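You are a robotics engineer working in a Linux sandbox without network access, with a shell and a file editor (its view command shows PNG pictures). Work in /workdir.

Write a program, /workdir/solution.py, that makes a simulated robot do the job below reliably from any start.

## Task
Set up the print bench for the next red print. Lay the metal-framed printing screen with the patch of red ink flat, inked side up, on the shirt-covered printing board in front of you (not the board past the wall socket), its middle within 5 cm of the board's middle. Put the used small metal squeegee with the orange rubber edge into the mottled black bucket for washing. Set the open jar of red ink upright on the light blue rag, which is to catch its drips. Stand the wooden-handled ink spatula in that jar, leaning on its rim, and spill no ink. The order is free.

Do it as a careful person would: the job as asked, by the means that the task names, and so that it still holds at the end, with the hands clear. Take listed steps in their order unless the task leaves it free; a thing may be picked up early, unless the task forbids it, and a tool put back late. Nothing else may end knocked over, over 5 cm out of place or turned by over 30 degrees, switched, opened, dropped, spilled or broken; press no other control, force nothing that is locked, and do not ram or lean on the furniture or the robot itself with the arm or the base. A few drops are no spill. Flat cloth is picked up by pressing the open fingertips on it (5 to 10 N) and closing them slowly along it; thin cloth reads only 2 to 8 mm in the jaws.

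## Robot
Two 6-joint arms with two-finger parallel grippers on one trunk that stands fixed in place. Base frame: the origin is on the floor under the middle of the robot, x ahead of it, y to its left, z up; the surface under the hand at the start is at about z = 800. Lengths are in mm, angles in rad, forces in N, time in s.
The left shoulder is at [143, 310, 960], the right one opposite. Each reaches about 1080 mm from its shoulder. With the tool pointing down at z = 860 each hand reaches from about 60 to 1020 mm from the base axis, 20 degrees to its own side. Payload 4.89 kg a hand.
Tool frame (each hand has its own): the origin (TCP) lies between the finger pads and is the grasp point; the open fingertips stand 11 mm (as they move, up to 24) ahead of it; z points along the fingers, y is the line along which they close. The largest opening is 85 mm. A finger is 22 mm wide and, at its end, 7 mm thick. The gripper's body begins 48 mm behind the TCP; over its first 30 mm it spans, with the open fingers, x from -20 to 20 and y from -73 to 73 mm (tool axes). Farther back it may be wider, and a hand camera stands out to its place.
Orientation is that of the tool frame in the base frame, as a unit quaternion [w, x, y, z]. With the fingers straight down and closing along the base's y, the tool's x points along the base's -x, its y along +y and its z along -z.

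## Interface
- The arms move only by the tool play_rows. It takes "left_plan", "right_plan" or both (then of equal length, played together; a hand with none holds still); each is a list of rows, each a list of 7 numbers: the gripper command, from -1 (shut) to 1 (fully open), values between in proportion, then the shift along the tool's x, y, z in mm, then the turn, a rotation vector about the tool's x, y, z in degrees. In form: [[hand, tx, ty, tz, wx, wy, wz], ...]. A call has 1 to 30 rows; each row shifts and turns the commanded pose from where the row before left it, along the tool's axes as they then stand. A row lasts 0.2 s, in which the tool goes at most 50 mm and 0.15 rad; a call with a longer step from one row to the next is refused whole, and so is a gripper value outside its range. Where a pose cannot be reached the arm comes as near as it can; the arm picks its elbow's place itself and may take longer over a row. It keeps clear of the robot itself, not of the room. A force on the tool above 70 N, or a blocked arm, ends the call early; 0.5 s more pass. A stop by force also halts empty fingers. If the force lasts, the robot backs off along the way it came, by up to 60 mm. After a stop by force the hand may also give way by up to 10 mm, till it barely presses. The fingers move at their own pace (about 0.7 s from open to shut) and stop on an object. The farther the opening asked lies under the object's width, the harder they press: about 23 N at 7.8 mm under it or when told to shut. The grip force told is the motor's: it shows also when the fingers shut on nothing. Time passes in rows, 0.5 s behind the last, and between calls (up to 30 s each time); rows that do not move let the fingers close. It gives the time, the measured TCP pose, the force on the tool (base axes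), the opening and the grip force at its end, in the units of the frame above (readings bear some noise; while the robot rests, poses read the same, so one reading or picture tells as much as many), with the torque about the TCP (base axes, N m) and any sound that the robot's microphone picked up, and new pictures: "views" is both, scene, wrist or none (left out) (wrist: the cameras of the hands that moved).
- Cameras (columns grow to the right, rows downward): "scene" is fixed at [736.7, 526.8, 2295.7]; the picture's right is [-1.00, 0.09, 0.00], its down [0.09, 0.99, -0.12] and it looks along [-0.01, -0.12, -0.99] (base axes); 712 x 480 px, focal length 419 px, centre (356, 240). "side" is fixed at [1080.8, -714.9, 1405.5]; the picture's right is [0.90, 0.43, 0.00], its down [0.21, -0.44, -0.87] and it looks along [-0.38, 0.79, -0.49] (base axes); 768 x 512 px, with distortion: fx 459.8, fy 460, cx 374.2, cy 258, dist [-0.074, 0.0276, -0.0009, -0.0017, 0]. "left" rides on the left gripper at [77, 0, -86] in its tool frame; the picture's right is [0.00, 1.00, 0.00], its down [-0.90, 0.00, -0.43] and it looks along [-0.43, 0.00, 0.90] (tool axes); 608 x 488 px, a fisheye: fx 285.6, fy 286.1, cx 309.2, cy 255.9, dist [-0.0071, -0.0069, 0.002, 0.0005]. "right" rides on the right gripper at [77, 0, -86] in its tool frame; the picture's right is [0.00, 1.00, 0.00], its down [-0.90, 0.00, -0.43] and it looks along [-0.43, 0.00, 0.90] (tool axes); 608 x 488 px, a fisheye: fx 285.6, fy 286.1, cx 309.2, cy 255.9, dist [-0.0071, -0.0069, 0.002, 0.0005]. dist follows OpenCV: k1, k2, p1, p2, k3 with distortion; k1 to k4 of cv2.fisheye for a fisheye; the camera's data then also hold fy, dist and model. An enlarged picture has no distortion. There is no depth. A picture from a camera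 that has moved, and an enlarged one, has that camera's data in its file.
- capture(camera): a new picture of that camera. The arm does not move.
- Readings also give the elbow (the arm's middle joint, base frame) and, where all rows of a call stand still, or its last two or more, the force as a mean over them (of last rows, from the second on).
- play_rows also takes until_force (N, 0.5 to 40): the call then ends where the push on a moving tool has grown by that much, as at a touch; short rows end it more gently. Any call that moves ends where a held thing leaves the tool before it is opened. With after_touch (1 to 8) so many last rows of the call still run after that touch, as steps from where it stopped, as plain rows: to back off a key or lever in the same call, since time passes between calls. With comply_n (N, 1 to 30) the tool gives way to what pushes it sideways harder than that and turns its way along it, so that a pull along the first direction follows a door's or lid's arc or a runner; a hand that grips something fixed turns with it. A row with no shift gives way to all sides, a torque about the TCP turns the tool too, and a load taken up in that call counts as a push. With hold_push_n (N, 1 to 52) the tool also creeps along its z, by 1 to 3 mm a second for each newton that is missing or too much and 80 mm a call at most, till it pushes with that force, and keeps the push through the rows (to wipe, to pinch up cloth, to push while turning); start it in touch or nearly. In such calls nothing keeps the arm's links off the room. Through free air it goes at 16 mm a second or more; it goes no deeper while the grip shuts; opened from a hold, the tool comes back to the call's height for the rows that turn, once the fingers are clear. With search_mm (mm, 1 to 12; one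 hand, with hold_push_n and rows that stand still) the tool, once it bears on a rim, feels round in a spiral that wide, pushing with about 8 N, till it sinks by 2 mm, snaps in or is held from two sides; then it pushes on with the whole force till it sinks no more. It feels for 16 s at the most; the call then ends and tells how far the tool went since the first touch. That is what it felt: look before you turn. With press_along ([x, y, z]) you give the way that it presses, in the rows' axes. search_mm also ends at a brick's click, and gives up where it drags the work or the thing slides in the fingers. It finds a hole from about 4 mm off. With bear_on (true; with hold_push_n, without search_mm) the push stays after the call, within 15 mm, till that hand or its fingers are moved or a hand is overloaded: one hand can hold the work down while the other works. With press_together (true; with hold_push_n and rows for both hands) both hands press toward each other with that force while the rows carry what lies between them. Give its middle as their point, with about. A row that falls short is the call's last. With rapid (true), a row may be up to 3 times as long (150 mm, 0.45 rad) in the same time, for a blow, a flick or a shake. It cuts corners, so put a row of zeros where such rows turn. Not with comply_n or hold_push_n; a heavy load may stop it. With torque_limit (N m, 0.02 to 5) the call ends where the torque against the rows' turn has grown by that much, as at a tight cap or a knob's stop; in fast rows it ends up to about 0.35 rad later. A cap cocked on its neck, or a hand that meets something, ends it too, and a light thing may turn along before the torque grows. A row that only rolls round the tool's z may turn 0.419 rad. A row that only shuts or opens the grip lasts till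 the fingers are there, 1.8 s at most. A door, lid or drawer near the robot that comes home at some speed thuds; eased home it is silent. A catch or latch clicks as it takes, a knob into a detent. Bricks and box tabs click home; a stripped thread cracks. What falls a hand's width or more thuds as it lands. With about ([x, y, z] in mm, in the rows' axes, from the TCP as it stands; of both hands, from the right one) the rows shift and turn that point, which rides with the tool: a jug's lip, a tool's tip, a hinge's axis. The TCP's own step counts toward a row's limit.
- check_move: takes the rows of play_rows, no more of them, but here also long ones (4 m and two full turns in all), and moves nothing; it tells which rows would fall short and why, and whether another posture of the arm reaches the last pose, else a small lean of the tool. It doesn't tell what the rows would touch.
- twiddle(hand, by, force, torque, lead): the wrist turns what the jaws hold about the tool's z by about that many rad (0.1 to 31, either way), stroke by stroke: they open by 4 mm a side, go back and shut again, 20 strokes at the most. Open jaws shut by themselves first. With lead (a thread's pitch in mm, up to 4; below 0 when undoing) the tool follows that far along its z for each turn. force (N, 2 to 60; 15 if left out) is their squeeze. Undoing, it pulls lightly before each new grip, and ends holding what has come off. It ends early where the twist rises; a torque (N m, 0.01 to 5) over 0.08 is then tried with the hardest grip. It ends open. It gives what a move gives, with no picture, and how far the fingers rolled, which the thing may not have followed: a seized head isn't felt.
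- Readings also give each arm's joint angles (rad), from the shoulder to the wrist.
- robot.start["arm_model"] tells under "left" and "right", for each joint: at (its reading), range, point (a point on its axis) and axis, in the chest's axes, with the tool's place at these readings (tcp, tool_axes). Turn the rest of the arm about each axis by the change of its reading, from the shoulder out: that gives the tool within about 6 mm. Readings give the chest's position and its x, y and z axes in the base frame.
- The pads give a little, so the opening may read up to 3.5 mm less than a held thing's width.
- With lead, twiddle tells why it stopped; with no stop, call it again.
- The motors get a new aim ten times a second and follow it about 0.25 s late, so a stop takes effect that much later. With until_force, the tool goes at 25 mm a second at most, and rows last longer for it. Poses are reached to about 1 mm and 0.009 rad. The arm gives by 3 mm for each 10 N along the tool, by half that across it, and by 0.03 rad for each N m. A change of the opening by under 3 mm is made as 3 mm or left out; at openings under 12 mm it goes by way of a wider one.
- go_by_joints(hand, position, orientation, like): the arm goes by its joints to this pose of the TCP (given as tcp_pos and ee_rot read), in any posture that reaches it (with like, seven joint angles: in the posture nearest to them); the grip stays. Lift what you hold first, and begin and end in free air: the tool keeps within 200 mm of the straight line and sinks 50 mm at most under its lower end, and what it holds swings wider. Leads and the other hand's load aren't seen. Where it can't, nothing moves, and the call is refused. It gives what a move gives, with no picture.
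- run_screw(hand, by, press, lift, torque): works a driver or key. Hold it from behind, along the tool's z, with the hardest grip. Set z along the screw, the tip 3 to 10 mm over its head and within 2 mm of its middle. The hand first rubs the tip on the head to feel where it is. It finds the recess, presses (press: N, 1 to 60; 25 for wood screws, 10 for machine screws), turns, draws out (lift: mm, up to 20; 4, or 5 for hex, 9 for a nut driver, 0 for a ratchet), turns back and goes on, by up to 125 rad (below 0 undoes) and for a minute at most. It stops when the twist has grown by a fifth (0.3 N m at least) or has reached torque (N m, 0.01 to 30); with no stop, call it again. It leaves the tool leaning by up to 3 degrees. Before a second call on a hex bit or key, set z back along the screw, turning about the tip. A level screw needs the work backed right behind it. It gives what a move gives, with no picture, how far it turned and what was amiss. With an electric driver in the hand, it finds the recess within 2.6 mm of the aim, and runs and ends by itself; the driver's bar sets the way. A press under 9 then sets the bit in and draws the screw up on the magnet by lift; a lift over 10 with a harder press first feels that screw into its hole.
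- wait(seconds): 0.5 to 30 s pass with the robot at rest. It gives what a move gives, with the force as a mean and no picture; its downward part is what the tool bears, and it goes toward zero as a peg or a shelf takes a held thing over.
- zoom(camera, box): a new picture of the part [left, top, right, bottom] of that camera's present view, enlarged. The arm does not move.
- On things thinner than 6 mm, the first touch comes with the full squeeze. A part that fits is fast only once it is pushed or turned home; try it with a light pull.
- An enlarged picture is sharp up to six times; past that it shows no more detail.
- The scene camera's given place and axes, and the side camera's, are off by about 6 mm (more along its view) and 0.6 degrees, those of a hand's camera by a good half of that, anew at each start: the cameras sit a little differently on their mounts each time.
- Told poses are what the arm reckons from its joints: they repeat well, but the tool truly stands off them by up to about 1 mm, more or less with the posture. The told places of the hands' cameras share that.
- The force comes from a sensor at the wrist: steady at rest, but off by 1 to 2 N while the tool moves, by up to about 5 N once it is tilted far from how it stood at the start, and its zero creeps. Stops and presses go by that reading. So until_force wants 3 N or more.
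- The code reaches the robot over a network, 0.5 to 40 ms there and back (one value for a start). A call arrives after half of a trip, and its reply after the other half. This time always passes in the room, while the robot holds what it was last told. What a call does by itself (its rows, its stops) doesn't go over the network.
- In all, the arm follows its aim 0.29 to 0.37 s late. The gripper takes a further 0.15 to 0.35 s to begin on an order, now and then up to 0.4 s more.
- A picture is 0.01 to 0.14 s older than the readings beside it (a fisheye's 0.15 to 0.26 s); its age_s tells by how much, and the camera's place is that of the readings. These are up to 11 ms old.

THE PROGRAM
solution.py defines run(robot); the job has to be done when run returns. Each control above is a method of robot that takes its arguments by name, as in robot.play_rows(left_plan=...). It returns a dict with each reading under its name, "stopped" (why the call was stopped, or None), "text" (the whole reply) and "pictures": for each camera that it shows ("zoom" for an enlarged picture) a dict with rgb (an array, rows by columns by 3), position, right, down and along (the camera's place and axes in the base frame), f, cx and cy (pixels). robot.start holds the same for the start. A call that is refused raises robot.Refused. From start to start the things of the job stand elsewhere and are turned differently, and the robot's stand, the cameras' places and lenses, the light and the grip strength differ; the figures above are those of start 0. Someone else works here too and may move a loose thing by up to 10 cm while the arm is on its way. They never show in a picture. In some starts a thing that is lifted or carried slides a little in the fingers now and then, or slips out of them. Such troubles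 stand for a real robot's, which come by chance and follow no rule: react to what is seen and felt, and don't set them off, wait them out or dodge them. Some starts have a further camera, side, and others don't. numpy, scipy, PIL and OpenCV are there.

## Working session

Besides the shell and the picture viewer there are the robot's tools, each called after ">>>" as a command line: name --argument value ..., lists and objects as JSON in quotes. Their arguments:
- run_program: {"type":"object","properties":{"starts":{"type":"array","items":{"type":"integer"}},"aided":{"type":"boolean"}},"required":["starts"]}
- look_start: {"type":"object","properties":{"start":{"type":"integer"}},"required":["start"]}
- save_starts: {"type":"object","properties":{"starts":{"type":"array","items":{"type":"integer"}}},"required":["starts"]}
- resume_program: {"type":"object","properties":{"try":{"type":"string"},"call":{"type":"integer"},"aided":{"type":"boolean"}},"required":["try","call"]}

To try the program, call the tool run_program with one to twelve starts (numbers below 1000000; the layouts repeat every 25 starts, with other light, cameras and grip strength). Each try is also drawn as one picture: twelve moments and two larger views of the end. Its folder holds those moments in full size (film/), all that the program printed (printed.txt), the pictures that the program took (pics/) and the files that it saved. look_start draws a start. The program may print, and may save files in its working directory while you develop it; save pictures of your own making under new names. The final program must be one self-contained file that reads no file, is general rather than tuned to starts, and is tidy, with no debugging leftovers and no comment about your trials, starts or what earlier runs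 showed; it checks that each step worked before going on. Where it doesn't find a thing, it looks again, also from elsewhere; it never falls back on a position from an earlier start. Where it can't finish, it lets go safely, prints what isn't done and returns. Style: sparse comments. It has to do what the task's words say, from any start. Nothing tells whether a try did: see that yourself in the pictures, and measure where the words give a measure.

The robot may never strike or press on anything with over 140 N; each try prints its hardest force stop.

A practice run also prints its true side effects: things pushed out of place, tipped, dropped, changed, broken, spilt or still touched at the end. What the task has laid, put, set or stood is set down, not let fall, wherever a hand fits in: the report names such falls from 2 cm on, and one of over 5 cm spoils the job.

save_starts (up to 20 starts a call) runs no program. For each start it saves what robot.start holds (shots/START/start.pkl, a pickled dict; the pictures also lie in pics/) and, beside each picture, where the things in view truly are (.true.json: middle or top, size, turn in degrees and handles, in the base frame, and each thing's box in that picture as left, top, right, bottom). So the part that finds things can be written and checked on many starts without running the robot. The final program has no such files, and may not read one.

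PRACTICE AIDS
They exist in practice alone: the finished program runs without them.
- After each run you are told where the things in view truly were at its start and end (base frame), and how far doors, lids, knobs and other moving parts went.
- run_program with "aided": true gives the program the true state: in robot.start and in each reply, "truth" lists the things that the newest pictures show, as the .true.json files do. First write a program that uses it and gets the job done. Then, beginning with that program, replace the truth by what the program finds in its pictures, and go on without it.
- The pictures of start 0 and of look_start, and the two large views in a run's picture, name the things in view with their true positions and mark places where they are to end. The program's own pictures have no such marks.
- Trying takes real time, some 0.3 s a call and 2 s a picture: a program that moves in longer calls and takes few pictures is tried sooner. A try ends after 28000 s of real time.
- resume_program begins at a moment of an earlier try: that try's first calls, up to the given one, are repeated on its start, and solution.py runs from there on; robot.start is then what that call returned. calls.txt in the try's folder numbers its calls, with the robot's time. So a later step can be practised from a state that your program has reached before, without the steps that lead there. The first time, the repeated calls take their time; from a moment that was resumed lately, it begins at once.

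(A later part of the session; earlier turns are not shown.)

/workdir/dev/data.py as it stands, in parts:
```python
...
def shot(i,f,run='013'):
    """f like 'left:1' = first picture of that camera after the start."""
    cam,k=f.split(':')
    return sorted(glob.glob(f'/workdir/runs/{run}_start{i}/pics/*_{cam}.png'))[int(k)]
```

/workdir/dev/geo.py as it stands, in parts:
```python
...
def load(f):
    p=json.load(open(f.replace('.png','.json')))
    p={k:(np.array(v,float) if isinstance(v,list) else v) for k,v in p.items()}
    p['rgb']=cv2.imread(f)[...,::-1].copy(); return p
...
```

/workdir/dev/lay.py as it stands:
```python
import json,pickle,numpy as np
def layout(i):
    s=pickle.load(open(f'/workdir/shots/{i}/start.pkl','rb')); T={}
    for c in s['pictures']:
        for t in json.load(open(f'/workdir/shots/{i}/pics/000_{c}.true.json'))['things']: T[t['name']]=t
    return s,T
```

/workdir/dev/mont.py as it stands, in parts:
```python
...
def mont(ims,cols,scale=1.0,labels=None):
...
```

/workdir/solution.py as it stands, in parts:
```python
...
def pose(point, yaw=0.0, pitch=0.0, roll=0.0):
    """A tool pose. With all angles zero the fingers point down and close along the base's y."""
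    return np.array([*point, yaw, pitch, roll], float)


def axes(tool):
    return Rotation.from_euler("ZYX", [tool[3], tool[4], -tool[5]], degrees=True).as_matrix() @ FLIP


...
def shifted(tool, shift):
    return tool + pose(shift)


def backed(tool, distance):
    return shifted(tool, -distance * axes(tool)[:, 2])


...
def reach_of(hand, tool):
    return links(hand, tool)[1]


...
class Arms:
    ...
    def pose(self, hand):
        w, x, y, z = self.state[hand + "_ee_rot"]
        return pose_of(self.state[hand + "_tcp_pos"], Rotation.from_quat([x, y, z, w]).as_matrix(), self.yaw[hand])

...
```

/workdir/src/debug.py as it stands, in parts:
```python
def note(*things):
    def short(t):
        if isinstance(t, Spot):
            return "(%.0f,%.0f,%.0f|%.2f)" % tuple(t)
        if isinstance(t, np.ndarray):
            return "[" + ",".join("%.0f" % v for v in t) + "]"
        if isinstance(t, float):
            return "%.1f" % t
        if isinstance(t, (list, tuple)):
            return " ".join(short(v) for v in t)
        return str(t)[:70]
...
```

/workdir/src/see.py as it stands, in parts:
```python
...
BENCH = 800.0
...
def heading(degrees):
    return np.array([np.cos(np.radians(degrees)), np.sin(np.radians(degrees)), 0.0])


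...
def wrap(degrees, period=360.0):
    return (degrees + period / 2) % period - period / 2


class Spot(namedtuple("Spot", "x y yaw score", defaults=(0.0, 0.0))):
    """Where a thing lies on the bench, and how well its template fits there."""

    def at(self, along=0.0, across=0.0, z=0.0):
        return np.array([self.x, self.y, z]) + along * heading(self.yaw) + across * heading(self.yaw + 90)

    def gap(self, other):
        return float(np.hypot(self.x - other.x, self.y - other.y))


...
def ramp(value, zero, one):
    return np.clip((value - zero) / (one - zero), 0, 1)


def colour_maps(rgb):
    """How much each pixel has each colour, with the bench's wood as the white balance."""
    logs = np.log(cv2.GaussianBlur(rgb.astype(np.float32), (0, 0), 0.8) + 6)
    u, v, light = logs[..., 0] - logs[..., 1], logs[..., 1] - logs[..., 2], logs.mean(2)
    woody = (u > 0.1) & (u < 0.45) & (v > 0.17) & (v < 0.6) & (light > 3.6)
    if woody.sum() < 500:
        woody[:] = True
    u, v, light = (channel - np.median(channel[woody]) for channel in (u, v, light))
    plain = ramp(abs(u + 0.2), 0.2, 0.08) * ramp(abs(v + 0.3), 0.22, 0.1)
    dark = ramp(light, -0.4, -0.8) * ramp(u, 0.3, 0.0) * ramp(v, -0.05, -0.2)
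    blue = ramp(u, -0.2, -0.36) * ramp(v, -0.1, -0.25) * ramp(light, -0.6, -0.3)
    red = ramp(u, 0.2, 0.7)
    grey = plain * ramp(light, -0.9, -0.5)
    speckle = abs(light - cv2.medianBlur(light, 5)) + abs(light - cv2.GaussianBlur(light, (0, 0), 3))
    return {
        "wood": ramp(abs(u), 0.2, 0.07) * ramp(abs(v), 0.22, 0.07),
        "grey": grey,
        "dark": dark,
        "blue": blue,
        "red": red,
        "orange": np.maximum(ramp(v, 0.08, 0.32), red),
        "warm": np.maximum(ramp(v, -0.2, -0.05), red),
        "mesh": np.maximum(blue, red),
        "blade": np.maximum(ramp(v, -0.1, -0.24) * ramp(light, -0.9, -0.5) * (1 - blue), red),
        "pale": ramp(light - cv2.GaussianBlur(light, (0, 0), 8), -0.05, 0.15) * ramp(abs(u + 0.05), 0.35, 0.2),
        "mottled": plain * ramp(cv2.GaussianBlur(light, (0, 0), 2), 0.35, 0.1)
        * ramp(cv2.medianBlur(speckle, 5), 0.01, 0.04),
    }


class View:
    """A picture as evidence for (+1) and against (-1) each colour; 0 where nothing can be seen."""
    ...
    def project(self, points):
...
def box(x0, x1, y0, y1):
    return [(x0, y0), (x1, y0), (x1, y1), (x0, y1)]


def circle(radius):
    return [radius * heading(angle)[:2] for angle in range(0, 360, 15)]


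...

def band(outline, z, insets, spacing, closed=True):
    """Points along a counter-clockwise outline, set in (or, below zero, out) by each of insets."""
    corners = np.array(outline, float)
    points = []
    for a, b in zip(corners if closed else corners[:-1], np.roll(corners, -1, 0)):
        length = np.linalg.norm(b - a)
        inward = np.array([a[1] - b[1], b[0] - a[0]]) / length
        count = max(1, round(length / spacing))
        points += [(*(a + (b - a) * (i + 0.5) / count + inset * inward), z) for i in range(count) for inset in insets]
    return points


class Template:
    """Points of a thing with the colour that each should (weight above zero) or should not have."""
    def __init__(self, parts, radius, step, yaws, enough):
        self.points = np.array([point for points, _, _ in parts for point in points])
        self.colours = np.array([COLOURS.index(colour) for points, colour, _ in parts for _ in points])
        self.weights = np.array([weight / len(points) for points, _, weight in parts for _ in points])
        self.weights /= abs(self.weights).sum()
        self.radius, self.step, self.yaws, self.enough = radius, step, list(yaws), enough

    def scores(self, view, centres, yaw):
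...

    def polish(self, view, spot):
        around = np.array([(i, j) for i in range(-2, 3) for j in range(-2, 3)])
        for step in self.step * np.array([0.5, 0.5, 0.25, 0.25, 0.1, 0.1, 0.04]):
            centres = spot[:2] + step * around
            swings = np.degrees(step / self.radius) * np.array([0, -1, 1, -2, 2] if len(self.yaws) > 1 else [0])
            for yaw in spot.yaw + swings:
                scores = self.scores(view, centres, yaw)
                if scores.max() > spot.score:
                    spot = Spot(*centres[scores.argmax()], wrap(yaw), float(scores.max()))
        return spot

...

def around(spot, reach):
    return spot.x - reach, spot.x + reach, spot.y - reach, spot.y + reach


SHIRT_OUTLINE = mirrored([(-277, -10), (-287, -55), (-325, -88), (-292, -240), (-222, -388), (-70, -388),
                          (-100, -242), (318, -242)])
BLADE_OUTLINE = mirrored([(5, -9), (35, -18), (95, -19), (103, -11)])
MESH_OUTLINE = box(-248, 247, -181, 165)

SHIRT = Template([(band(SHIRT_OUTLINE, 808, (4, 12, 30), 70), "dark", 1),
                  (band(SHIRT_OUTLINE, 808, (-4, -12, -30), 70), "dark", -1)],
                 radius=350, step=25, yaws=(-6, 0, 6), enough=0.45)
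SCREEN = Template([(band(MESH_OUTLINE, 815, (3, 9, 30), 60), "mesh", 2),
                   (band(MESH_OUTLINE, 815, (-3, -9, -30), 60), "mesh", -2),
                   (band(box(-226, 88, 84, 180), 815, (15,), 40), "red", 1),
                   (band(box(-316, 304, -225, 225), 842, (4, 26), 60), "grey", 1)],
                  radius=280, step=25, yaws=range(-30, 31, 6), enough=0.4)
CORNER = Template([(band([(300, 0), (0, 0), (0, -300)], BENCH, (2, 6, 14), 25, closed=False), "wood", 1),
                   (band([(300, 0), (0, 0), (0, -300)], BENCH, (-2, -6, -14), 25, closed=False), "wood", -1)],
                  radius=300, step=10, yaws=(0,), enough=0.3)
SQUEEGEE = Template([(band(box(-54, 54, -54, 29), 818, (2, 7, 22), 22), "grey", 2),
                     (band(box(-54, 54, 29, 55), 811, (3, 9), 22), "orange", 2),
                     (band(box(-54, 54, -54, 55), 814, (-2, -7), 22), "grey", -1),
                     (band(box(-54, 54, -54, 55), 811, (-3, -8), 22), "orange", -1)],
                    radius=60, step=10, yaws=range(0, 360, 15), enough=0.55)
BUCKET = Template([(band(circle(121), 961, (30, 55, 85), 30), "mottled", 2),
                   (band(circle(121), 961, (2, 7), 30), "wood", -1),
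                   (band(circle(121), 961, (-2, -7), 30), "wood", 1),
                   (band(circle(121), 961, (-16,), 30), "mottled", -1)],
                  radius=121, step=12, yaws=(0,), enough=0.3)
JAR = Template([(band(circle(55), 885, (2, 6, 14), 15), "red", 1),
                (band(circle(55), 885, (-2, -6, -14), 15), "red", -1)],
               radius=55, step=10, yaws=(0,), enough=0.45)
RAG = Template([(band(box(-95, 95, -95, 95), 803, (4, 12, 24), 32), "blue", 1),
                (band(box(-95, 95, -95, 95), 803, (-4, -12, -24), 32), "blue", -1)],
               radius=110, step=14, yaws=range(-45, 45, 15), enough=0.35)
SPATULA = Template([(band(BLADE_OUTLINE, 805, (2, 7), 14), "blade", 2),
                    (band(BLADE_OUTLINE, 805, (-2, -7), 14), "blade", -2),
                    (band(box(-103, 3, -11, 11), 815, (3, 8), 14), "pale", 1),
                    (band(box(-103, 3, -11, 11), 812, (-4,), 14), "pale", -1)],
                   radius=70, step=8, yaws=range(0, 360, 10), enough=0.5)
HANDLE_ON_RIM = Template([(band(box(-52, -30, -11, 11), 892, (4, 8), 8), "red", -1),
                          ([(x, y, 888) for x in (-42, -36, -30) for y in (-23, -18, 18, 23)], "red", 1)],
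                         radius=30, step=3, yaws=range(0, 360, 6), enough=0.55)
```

View /tmp/a.png

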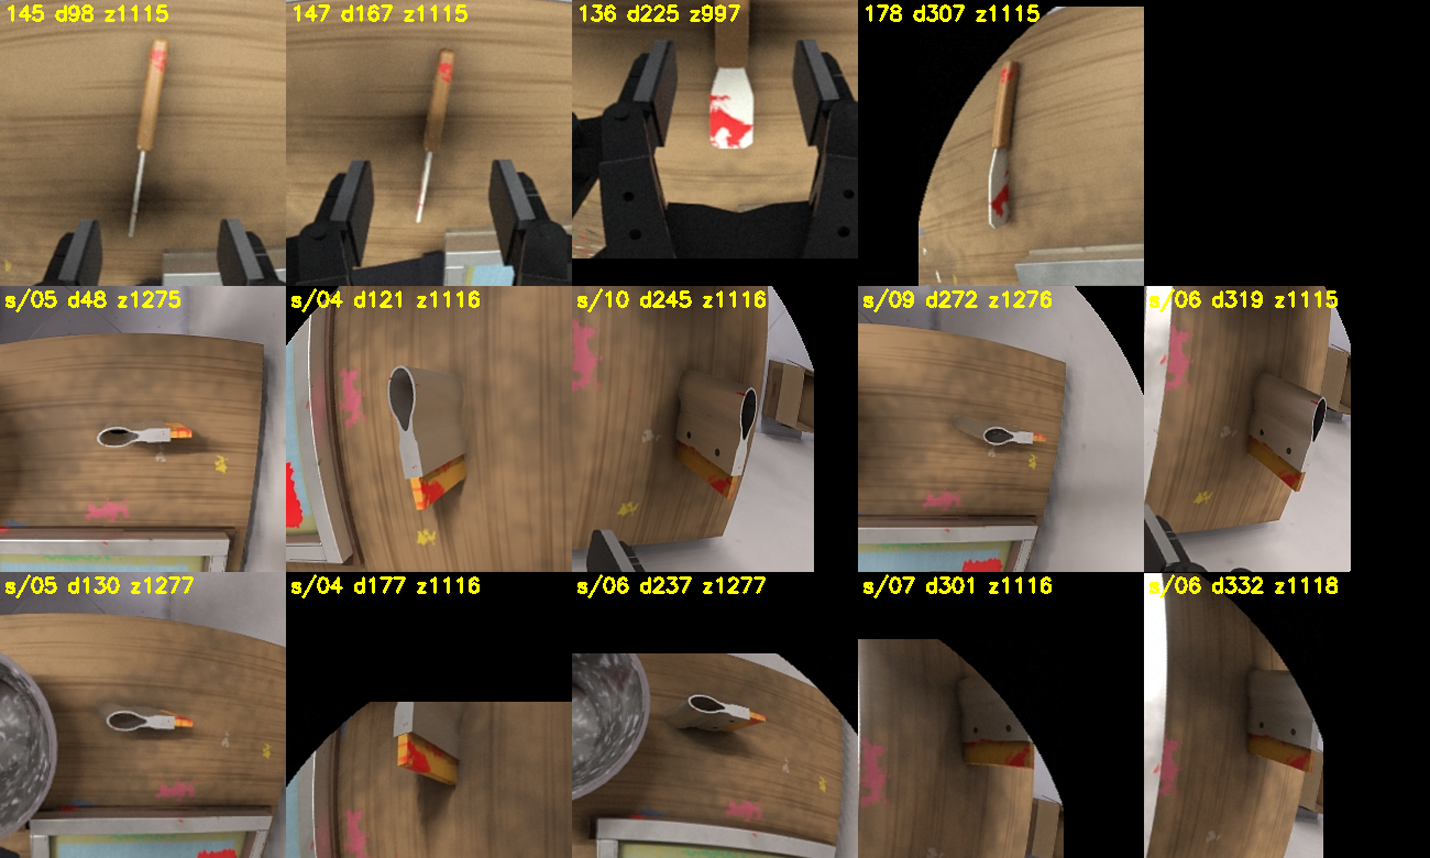

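```bash
cd /workdir && cat > dev/moved.py <<'E'
import sys,glob,re,numpy as np; sys.path.insert(0,'/workdir/dev')
from lay import layout
N={'squeegee':'small squeegee','bucket':'small bucket','jar':'red ink jar','rag':'wiping rag','spatula':'ink spatula','screen':'inking screen'}
for run in sys.argv[1:]:
  for d in sorted(glob.glob(f'/workdir/runs/{run}_start*')):
    i=int(d.split('start')[-1]); T={**layout(i%25)[1]}; seen=set(); out=[]
    for l in open(d+'/notes.txt'):
        m=re.match(r'SEE (\w+) \((-?\d+),(-?\d+)',l)
        if m and m[1] in N and m[1] not in seen and N[m[1]] in T:
            seen.add(m[1]); e=np.array([int(m[2]),int(m[3])])-T[N[m[1]]]['centre'][:2]
            if np.hypot(*e)>14: out.append((m[1],e.tolist()))
    if out: print(i,out)
E
python dev/moved.py 015 022; python - <<'E'
import sys,glob; sys.path.insert(0,'dev'); sys.path.insert(0,'src')
from see import *; from geo import load; from mont import mont
def warp(f,c,yaw,z,R=(120,45),k=4):
    p=load(f); V=View(p); a,b=np.meshgrid(np.arange(-R[0],R[0],1/k),np.arange(R[1],-R[1],-1/k))
    P=np.array([*c,z])+a[...,None]*heading(yaw)+b[...,None]*heading(yaw+90)
    u,v=V.project(P); im=cv2.remap(np.ascontiguousarray(p['rgb'][...,::-1]),u.astype('f4'),v.astype('f4'),cv2.INTER_CUBIC)
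    for t in range(-100,101,20): cv2.line(im,((t+R[0])*k,0),((t+R[0])*k,12),(0,255,0),1); cv2.putText(im,str(t),((t+R[0])*k-12,26),0,.4,(0,255,0))
    for t in range(-40,41,10): cv2.line(im,(0,(R[1]-t)*k),(12,(R[1]-t)*k),(0,255,0),1)
    return im
ims=[warp('runs/022_start60/pics/050_left.png',(496,811),85,910,(120,28)),warp('runs/022_start60/pics/042_left.png',(496,811),85,910,(120,28)),warp('runs/022_start58/pics/145_right.png',(505,-112),-9,826,(120,28))]
cv2.imwrite('/tmp/a.png',mont(ims,1))
E
```

```text
(no output)
```

View /tmp/a.png

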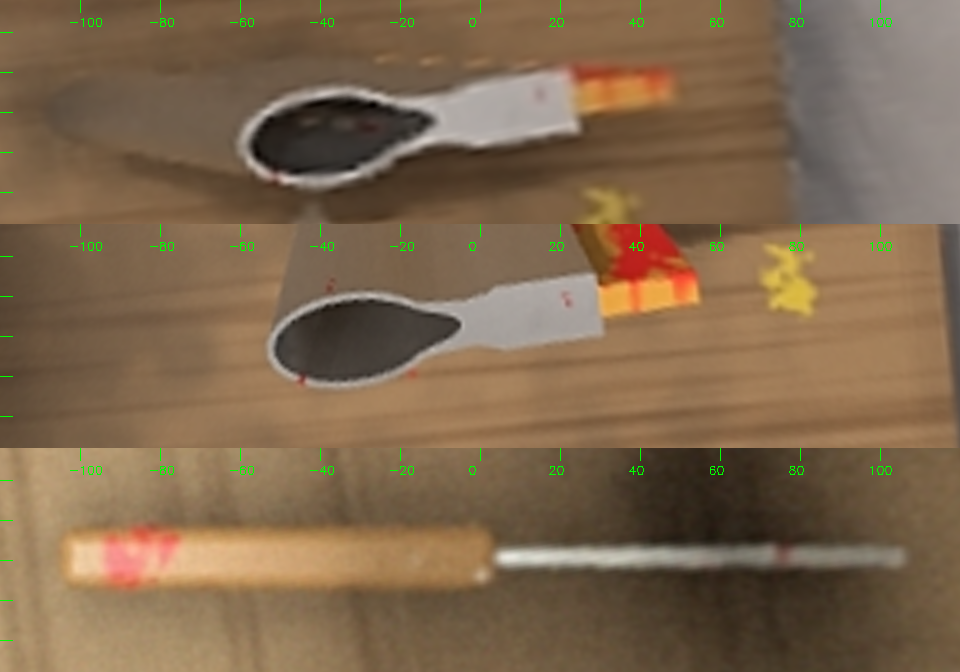

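```bash
cd /workdir && cat > /tmp/t5.py <<'E'
from solution import *
def dip(jar,yaw,gp):
    g=backed(pose((-55,0,802.5+11*abs(np.sin(np.radians(gp)))),0,gp),24); tip=axes(g).T@(np.array([103,0,803])-g[:3])
    out=[]
    for h in (920,816):
        t=pose(np.array([*jar,h])+21*heading(yaw),yaw,gp+50); out.append(reach_of('right',shifted(t,-axes(t)@tip)))
    return max(out)
for cx,cy in [(878,-110),(878,-10),(928,40),(928,90),(928,140),(978,40),(978,90),(978,140)]:
    s=''
    for gp in (-30,-15,0,20):
        g=backed(pose((cx-620,cy-240,804),0,gp),24)
        s+=' | %d: %3d/%3d '%(gp,reach_of('right',g),reach_of('right',backed(g,85)))+' '.join('%3d'%dip((cx-478,cy+71),y,gp) for y in (90,45,0,-40))
    print(cx,cy,s)
E
PYTHONPATH=. python /tmp/t5.py
```

```text
Traceback (most recent call last):
  File "/tmp/t5.py", line 1, in <module>
    from solution import *
  File "/workdir/solution.py", line 4, in <module>
    import cv2
ModuleNotFoundError: No module named 'cv2'
```

```bash
cd /workdir && cp /tmp/t5.py t5_tmp.py && python t5_tmp.py; rm t5_tmp.py
```

```text
878 -110  | -30: 105/145 538 553 545 524 | -15:  87/195 573 603 580 521 | 0: 126/204 604 643 609 522 | 20: 213/290 646 688 644 538
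878 -10  | -30:  44/105 605 616 605 582 | -15: 103/166 647 669 637 571 | 0: 165/231 684 713 665 564 | 20: 248/318 731 761 702 575
928 40  | -30: 123/144 664 674 663 642 | -15: 171/210 708 731 698 631 | 0: 231/281 746 777 728 625 | 20: 314/375 795 828 768 637
928 90  | -30: 173/188 701 710 697 676 | -15: 212/245 747 767 730 662 | 0: 265/310 788 814 760 652 | 20: 341/399 839 867 801 660
928 140  | -30: 222/235 739 746 733 712 | -15: 256/284 787 804 764 695 | 0: 302/343 830 852 794 682 | 20: 373/426 883 906 834 685
978 40  | -30: 154/161 690 701 691 670 | -15: 205/235 731 758 729 664 | 0: 269/313 769 806 762 661 | 20: 355/414 818 859 805 678
978 90  | -30: 199/203 725 735 724 703 | -15: 243/268 770 794 760 694 | 0: 300/340 809 842 793 688 | 20: 381/436 860 896 836 700
978 140  | -30: 245/248 762 771 759 738 | -15: 283/305 809 830 793 726 | 0: 334/371 851 879 825 717 | 20: 410/462 903 934 868 724
```

```bash
cd /workdir && python - <<'E'
import pickle,glob,re
s=pickle.load(open('shots/0/start.pkl','rb'))
for h in ('left','right'):
    m=s['arm_model'][h]; J=m['joints'] if 'joints' in m else m
    print(h,[j['range'] for j in J] if isinstance(J,list) else str(J)[:600])
for d in sorted(glob.glob('runs/022_start*')):
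    L=open(d+'/notes.txt').read().splitlines(); out=[]
    for l in L:
        if l.startswith('SEE squeegee'): out.append(l[13:].split('|')[0]+')')
        if l.startswith('drag'): out.append('>'+','.join(l.split()[-2][1:].split(',')[:2]))
        if l.startswith('STOP left') and ' 16.0 ' in l or ' 15.9 ' in l: out.append('z'+l.split(',')[2])
    print(d[-2:],' '.join(out)[:170])
E
```

```text
left {'at': [-0.64822, -0.27489, 0.0, 1.5324, 1.25908, 1.56957, -0.64682], 'range': [[-2.96706, 2.96706], [-1.65806, 1.95477], [0.0, 0.0], [0.03491, 2.86234], [-1.15192, 4.76475], [-2.96706, 2.96706], [-3.05433, 3.05433]], 'point': [[60.0, 420.0, 0.0], [143.3, 310.0, 0.0], [143.3, 310.0, 0.0], [-27.7, 344.8, 409.0], [269.6, 569.9, 529.8], [346.2, 468.7, 529.8], [426.2, 529.1, 430.0]], 'axis': [[0.0, 0.0, -1.0], [-0.6038, 0.7972, 0.0], [0.0, 0.0, 0.0], [-0.6038, 0.7972, 0.0], [0.6038, -0.7972, 0.0], [0.7972, 0.6038, 0.0015], [-0.0019, 0.0, 1.0]], 'slides': [False, False, False, False, False, False, 
right {'at': [0.57561, 0.21293, 0.0, 1.24931, 1.46328, 1.57149, 0.57282], 'range': [[-2.96706, 2.96706], [-1.65806, 1.95477], [0.0, 0.0], [0.03491, 2.86234], [-1.15192, 4.76475], [-2.96706, 2.96706], [-3.05433, 3.05433]], 'point': [[60.0, -420.0, 0.0], [-15.1, -304.2, 0.0], [-15.1, -304.2, 0.0], [131.5, -365.2, 415.4], [458.4, -153.1, 457.9], [389.3, -46.6, 457.9], [473.3, 7.8, 358.0]], 'axis': [[0.0, 0.0, 1.0], [-0.5444, 0.8388, 0.0], [0.0, 0.0, 0.0], [-0.5444, 0.8388, 0.0], [0.5444, -0.8388, 0.0], [-0.8388, -0.5444, -0.001], [0.0013, -0.0001, -1.0]], 'slides': [False, False, False, False, False, F
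52 (529,732,171) >322,900 (330,905,177) >320,900 (320,907,-179) z918
54 (481,756,-72) >453,896 (454,895,-2) >373,913 (377,909,3) z915
55 (528,841,143) >453,842 (456,846,179) >374,857 (380,861,177) >373,856 (374,860,179) z914
56 (378,779,26) >400,895 (399,888,-9) >322,910 (327,905,1)
58 (483,805,-179) >378,954 (384,959,159) >534,940 (528,947,161) >377,954 (386,958,178) >377,955 (379,959,179) z910
59 (583,763,73) >456,896 (462,895,-4) >376,912 (379,908,1) z913
60 (526,858,12) >376,907 (379,900,-3) >372,908 (374,908,-1)
61 (566,795,66) >458,842 (464,841,4) >377,857 (381,852,0) z914
62 (549,974,28) >531,949 (535,948,29) >453,948 (452,945,7) >372,963 (374,960,-2)
63 (367,774,56) >403,944 (400,942,-3) >326,960 (330,957,2)
```

```bash
cd /workdir && cp -r src /tmp/src_v1 && python - <<'E'
import sys; sys.path.insert(0,'/workdir/dev'); from sub import *
sub('see','''class Spot(namedtuple("Spot", "x y yaw score", defaults=(0.0, 0.0))):
    """Where a thing lies on the bench, and how well its template fits there."""
''','''class Spot(namedtuple("Spot", "x y yaw score form", defaults=(0.0, 0.0, None))):
    """Where a thing is on the bench, and which template fits it there. A score of 1 or more counts as found."""
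''')
sub('see','''    speckle = abs''','''    warm = ramp(v, -0.2, -0.05)
    paler = ramp(light - cv2.GaussianBlur(light, (0, 0), 8), -0.05, 0.15) * ramp(abs(u + 0.05), 0.35, 0.2)
    speckle = abs''')
sub('see','np.maximum(ramp(v, -0.2, -0.05), red)','np.maximum(warm, red)')
sub('see','''ramp(light - cv2.GaussianBlur(light, (0, 0), 8), -0.05, 0.15) * ramp(abs(u + 0.05), 0.35, 0.2),
''','''np.maximum(paler * (1 - blue), warm * ramp(cv2.GaussianBlur(warm, (0, 0), 12), 0.8, 0.6)),
''')
sub('see','''        self.weights /= abs(self.weights).sum()
        self.radius, self.step, self.yaws, self.enough = radius, step, list(yaws), enough
''','''        self.weights /= abs(self.weights).sum() * enough
        self.radius, self.step, self.yaws = radius, step, list(yaws)
''')
cut('see','    def polish(','def around(','''    def fit(self, view, centres, yaw):
        scores = self.scores(view, centres, yaw)
        return Spot(*centres[scores.argmax()], wrap(yaw), float(scores.max()), self)

    def polish(self, view, spot):
        nearby = np.mgrid[-2:3, -2:3].reshape(2, -1).T
        for step in self.step * np.array([0.5, 0.5, 0.25, 0.25, 0.1, 0.1, 0.04]):
            swings = np.degrees(step / self.radius) * np.array([0, -1, 1, -2, 2] if len(self.yaws) > 1 else [0])
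            spot = ranked([spot] + [self.fit(view, spot[:2] + step * nearby, spot.yaw + swing) for swing in swings])[0]
        return spot

    def best(self, view, area, allowed=None):
        x0, x1, y0, y1 = area
        centres = np.mgrid[x0:x1 + 1:self.step, y0:y1 + 1:self.step].reshape(2, -1).T
        if allowed:
            centres = centres[allowed(*centres.T)]
        if not len(centres):
            return Spot(x0, y0)
        rough = ranked([self.fit(view, centres, yaw) for yaw in self.yaws])
        return ranked([self.polish(view, spot) for spot in rough[:4]])[0]


def ranked(spots):
    return sorted(spots, key=lambda spot: -spot.score)


''')
cut('see','SHIRT = Template',None,'''SHIRT = Template([(band(SHIRT_OUTLINE, 808, (4, 12, 30), 70), "dark", 1),
                  (band(SHIRT_OUTLINE, 808, (-4, -12, -30), 70), "dark", -1)],
                 radius=350, step=25, yaws=(-6, 0, 6), enough=0.45)
INKED_MESH = Template([(band(MESH_OUTLINE, 815, (3, 9, 30), 60), "mesh", 2),
                       (band(MESH_OUTLINE, 815, (-3, -9, -30), 60), "mesh", -2),
                       (band(box(-226, 88, 84, 180), 815, (15,), 40), "red", 1),
                       (band(box(-316, 304, -225, 225), 842, (4, 26), 60), "grey", 1)],
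                      radius=280, step=25, yaws=range(-30, 31, 6), enough=0.4)
CORNER = Template([(band([(300, 0), (0, 0), (0, -300)], BENCH, (2, 6, 14), 25, closed=False), "wood", 1),
                   (band([(300, 0), (0, 0), (0, -300)], BENCH, (-2, -6, -14), 25, closed=False), "wood", -1)],
                  radius=300, step=10, yaws=(0,), enough=0.3)
LYING_SQUEEGEE = Template([(band(box(-54, 54, -54, 29), 818, (2, 7, 22), 22), "grey", 2),
                           (band(box(-54, 54, 29, 55), 811, (3, 9), 22), "orange", 2),
                           (band(box(-54, 54, -54, 55), 814, (-2, -7), 22), "grey", -1),
                           (band(box(-54, 54, -54, 55), 811, (-3, -8), 22), "orange", -1)],
                          radius=60, step=10, yaws=range(0, 360, 15), enough=0.55)
STANDING_SQUEEGEE = Template([(band(box(-2, 30, -8, 8), 910, (2, 6), 8), "grey", 2),
                              (band(box(-2, 30, -8, 8), 910, (-3, -7), 8)[:8], "grey", -1),
                              (band(box(-2, 30, -8, 8), 910, (-3, -7), 8)[12:20], "grey", -1),
                              (band(box(-52, -12, -10, 10), 910, (3,), 8), "warm", -1),
                              (band(box(30, 55, -4, 4), 910, (2,), 6), "orange", 1)],
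                             radius=45, step=6, yaws=range(0, 360, 12), enough=0.7)
BUCKET_MOUTH = Template([(band(circle(121), 961, (30, 55, 85), 30), "mottled", 2),
                         (band(circle(121), 961, (2, 7), 30), "wood", -1),
                         (band(circle(121), 961, (-2, -7), 30), "wood", 1),
                         (band(circle(121), 961, (-16,), 30), "mottled", -1)],
                        radius=121, step=12, yaws=(0,), enough=0.3)
JAR_MOUTH = Template([(band(circle(55), 885, (2, 6, 14), 15), "red", 1),
                      (band(circle(55), 885, (-2, -6, -14), 15), "red", -1)],
                     radius=55, step=10, yaws=(0,), enough=0.45)
BLUE_CLOTH = Template([(band(box(-95, 95, -95, 95), 803, (4, 12, 24), 32), "blue", 1),
                       (band(box(-95, 95, -95, 95), 803, (-4, -12, -24), 32), "blue", -1)],
                      radius=110, step=14, yaws=range(-45, 45, 15), enough=0.35)
FLAT_SPATULA = Template([(band(BLADE_OUTLINE, 805, (2, 7), 14), "blade", 2),
                         (band(BLADE_OUTLINE, 805, (-2, -7), 14), "blade", -2),
                         (band(box(-103, 3, -11, 11), 815, (3, 8), 14), "pale", 1),
                         (band(box(-103, 3, -11, 11), 812, (-4,), 14), "pale", -1)],
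                        radius=70, step=8, yaws=range(0, 360, 10), enough=0.55)
SPATULA_ON_EDGE = Template([([(x, 0, z) for x in range(10, 100, 8) for z in (814, 826)], "blade", 2),
                            ([(x, y, 820) for x in range(10, 100, 8) for y in (-9, 9)], "blade", -2),
                            (band(box(-103, 3, -7, 7), 822, (4,), 12), "pale", 1),
                            (band(box(-103, 3, -7, 7), 815, (-5,), 12), "pale", -1)],
                           radius=70, step=5, yaws=range(0, 360, 8), enough=0.68)
HANDLE_ON_RIM = Template([(band(box(-52, -30, -11, 11), 892, (4, 8), 8), "red", -1),
                          ([(x, y, 888) for x in (-42, -36, -30) for y in (-23, -18, 18, 23)], "red", 1)],
                         radius=30, step=3, yaws=range(0, 360, 6), enough=0.55)
''')
sub('see','''(band(box(-2, 30, -8, 8), 910, (-3, -7), 8)[:8], "grey", -1),
                              (band(box(-2, 30, -8, 8), 910, (-3, -7), 8)[12:20], "grey", -1),''','''(dots(range(2, 30, 8), (-15, -11, 11, 15), 910), "grey", -2),''')
sub('see','''[(x, 0, z) for x in range(10, 100, 8) for z in (814, 826)]''','dots(range(10, 100, 8), (0,), 814, 826)')
sub('see','''[(x, y, 820) for x in range(10, 100, 8) for y in (-9, 9)]''','dots(range(10, 100, 8), (-9, 9), 820)')
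sub('see','''[(x, y, 888) for x in (-42, -36, -30) for y in (-23, -18, 18, 23)]''','dots((-42, -36, -30), (-23, -18, 18, 23), 888)')
sub('see','''def band(''','''def dots(xs, ys, *zs):
    return [(x, y, z) for x in xs for y in ys for z in zs]


def band(''')
sub('debug','% tuple(t)','% tuple(t[:4]) + {STANDING_SQUEEGEE: "up", SPATULA_ON_EDGE: "edge"}.get(t.form, "")')
E
cat > /tmp/t6.py <<'E'
import sys,glob,time; sys.path.insert(0,'dev'); sys.path.insert(0,'src')
from see import *; from geo import load; from lay import layout; from data import shot
def f(s,c): return '(%d,%d,%d|%.2f)'%(s.x-c[0],s.y-c[1],s.yaw,s.score)
def both(p,c,Ts,R=150):
    V=View(load(p)); t=time.time(); print(p[-24:-4],[f(T.best(V,around(Spot(*c),R)),c) for T in Ts],'%.1f'%(time.time()-t))
Q=(LYING_SQUEEGEE,STANDING_SQUEEGEE); S=(FLAT_SPATULA,SPATULA_ON_EDGE)
for k in ('040','042','050','052'): both(f'runs/022_start60/pics/{k}_left.png',(496,811),Q)
for k in ('041','043','051','053'): both(f'runs/022_start63/pics/{k}_left.png',(452,715),Q)
for k in ('143_right','145_right','147_right','150_scene','178_right'): both(f'runs/022_start58/pics/{k}.png',(505,-112),S)
for i in range(25,37,2):
    T=layout(i)[1]; both(shot(i,'left:1'),T['small squeegee']['centre'][:2],Q); both(shot(i,'right:1'),T['ink spatula']['centre'][:2],S)
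E
python /tmp/t6.py
```

```text
tart60/pics/040_left ['(-162,100,47|0.33)', '(1,-11,93|1.21)'] 0.2
tart60/pics/042_left ['(54,31,35|0.37)', '(-4,0,93|1.37)'] 0.2
tart60/pics/050_left ['(26,163,158|0.26)', '(0,-6,92|1.23)'] 0.2
tart60/pics/052_left ['(-180,-168,-91|0.27)', '(1,-1,94|1.26)'] 0.2
tart63/pics/041_left ['(101,-127,-19|0.41)', '(0,-5,90|1.21)'] 0.2
tart63/pics/043_left ['(10,-8,-35|0.48)', '(99,94,-93|0.76)'] 0.2
tart63/pics/051_left ['(14,-163,6|0.26)', '(0,-4,90|1.28)'] 0.2
tart63/pics/053_left ['(-175,-38,-90|0.26)', '(0,0,90|1.17)'] 0.2
art58/pics/143_right ['(6,-18,-13|0.75)', '(-150,107,-93|0.66)'] 0.5
art58/pics/145_right ['(-154,-40,-178|0.50)', '(0,0,-8|1.26)'] 0.6
art58/pics/147_right ['(30,-8,-14|0.54)', '(0,0,-7|1.24)'] 0.6
art58/pics/150_scene ['(-10,-2,-5|0.61)', '(-7,-3,-9|0.96)'] 0.4
art58/pics/178_right ['(0,-17,-14|0.73)', '(139,147,-90|0.47)'] 0.5
tart25/pics/003_left ['(5,-1,147|1.52)', '(-53,-64,-7|0.67)'] 0.2
art25/pics/003_right ['(0,0,0|1.52)', '(-5,-4,-6|0.74)'] 0.6
tart27/pics/003_left ['(0,3,172|1.62)', '(76,-125,-90|0.83)'] 0.2
art27/pics/003_right ['(2,0,0|1.53)', '(0,5,6|0.74)'] 0.6
tart29/pics/003_left ['(8,-2,-71|1.54)', '(-81,114,-87|0.78)'] 0.3
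art29/pics/003_right ['(2,2,0|1.53)', '(-57,7,92|1.02)'] 0.6
tart31/pics/003_left ['(5,-3,25|1.41)', '(47,111,-3|0.71)'] 0.2
art31/pics/003_right ['(0,0,0|1.49)', '(-56,8,-94|0.72)'] 0.6
tart33/pics/003_left ['(4,-2,-177|1.65)', '(-93,106,-90|0.85)'] 0.2
art33/pics/003_right ['(-1,-1,0|1.53)', '(-9,-5,-6|0.78)'] 0.6
tart35/pics/003_left ['(1,2,12|1.46)', '(114,-87,-88|0.77)'] 0.2
art35/pics/003_right ['(0,2,0|1.54)', '(-61,22,93|0.93)'] 0.6
```

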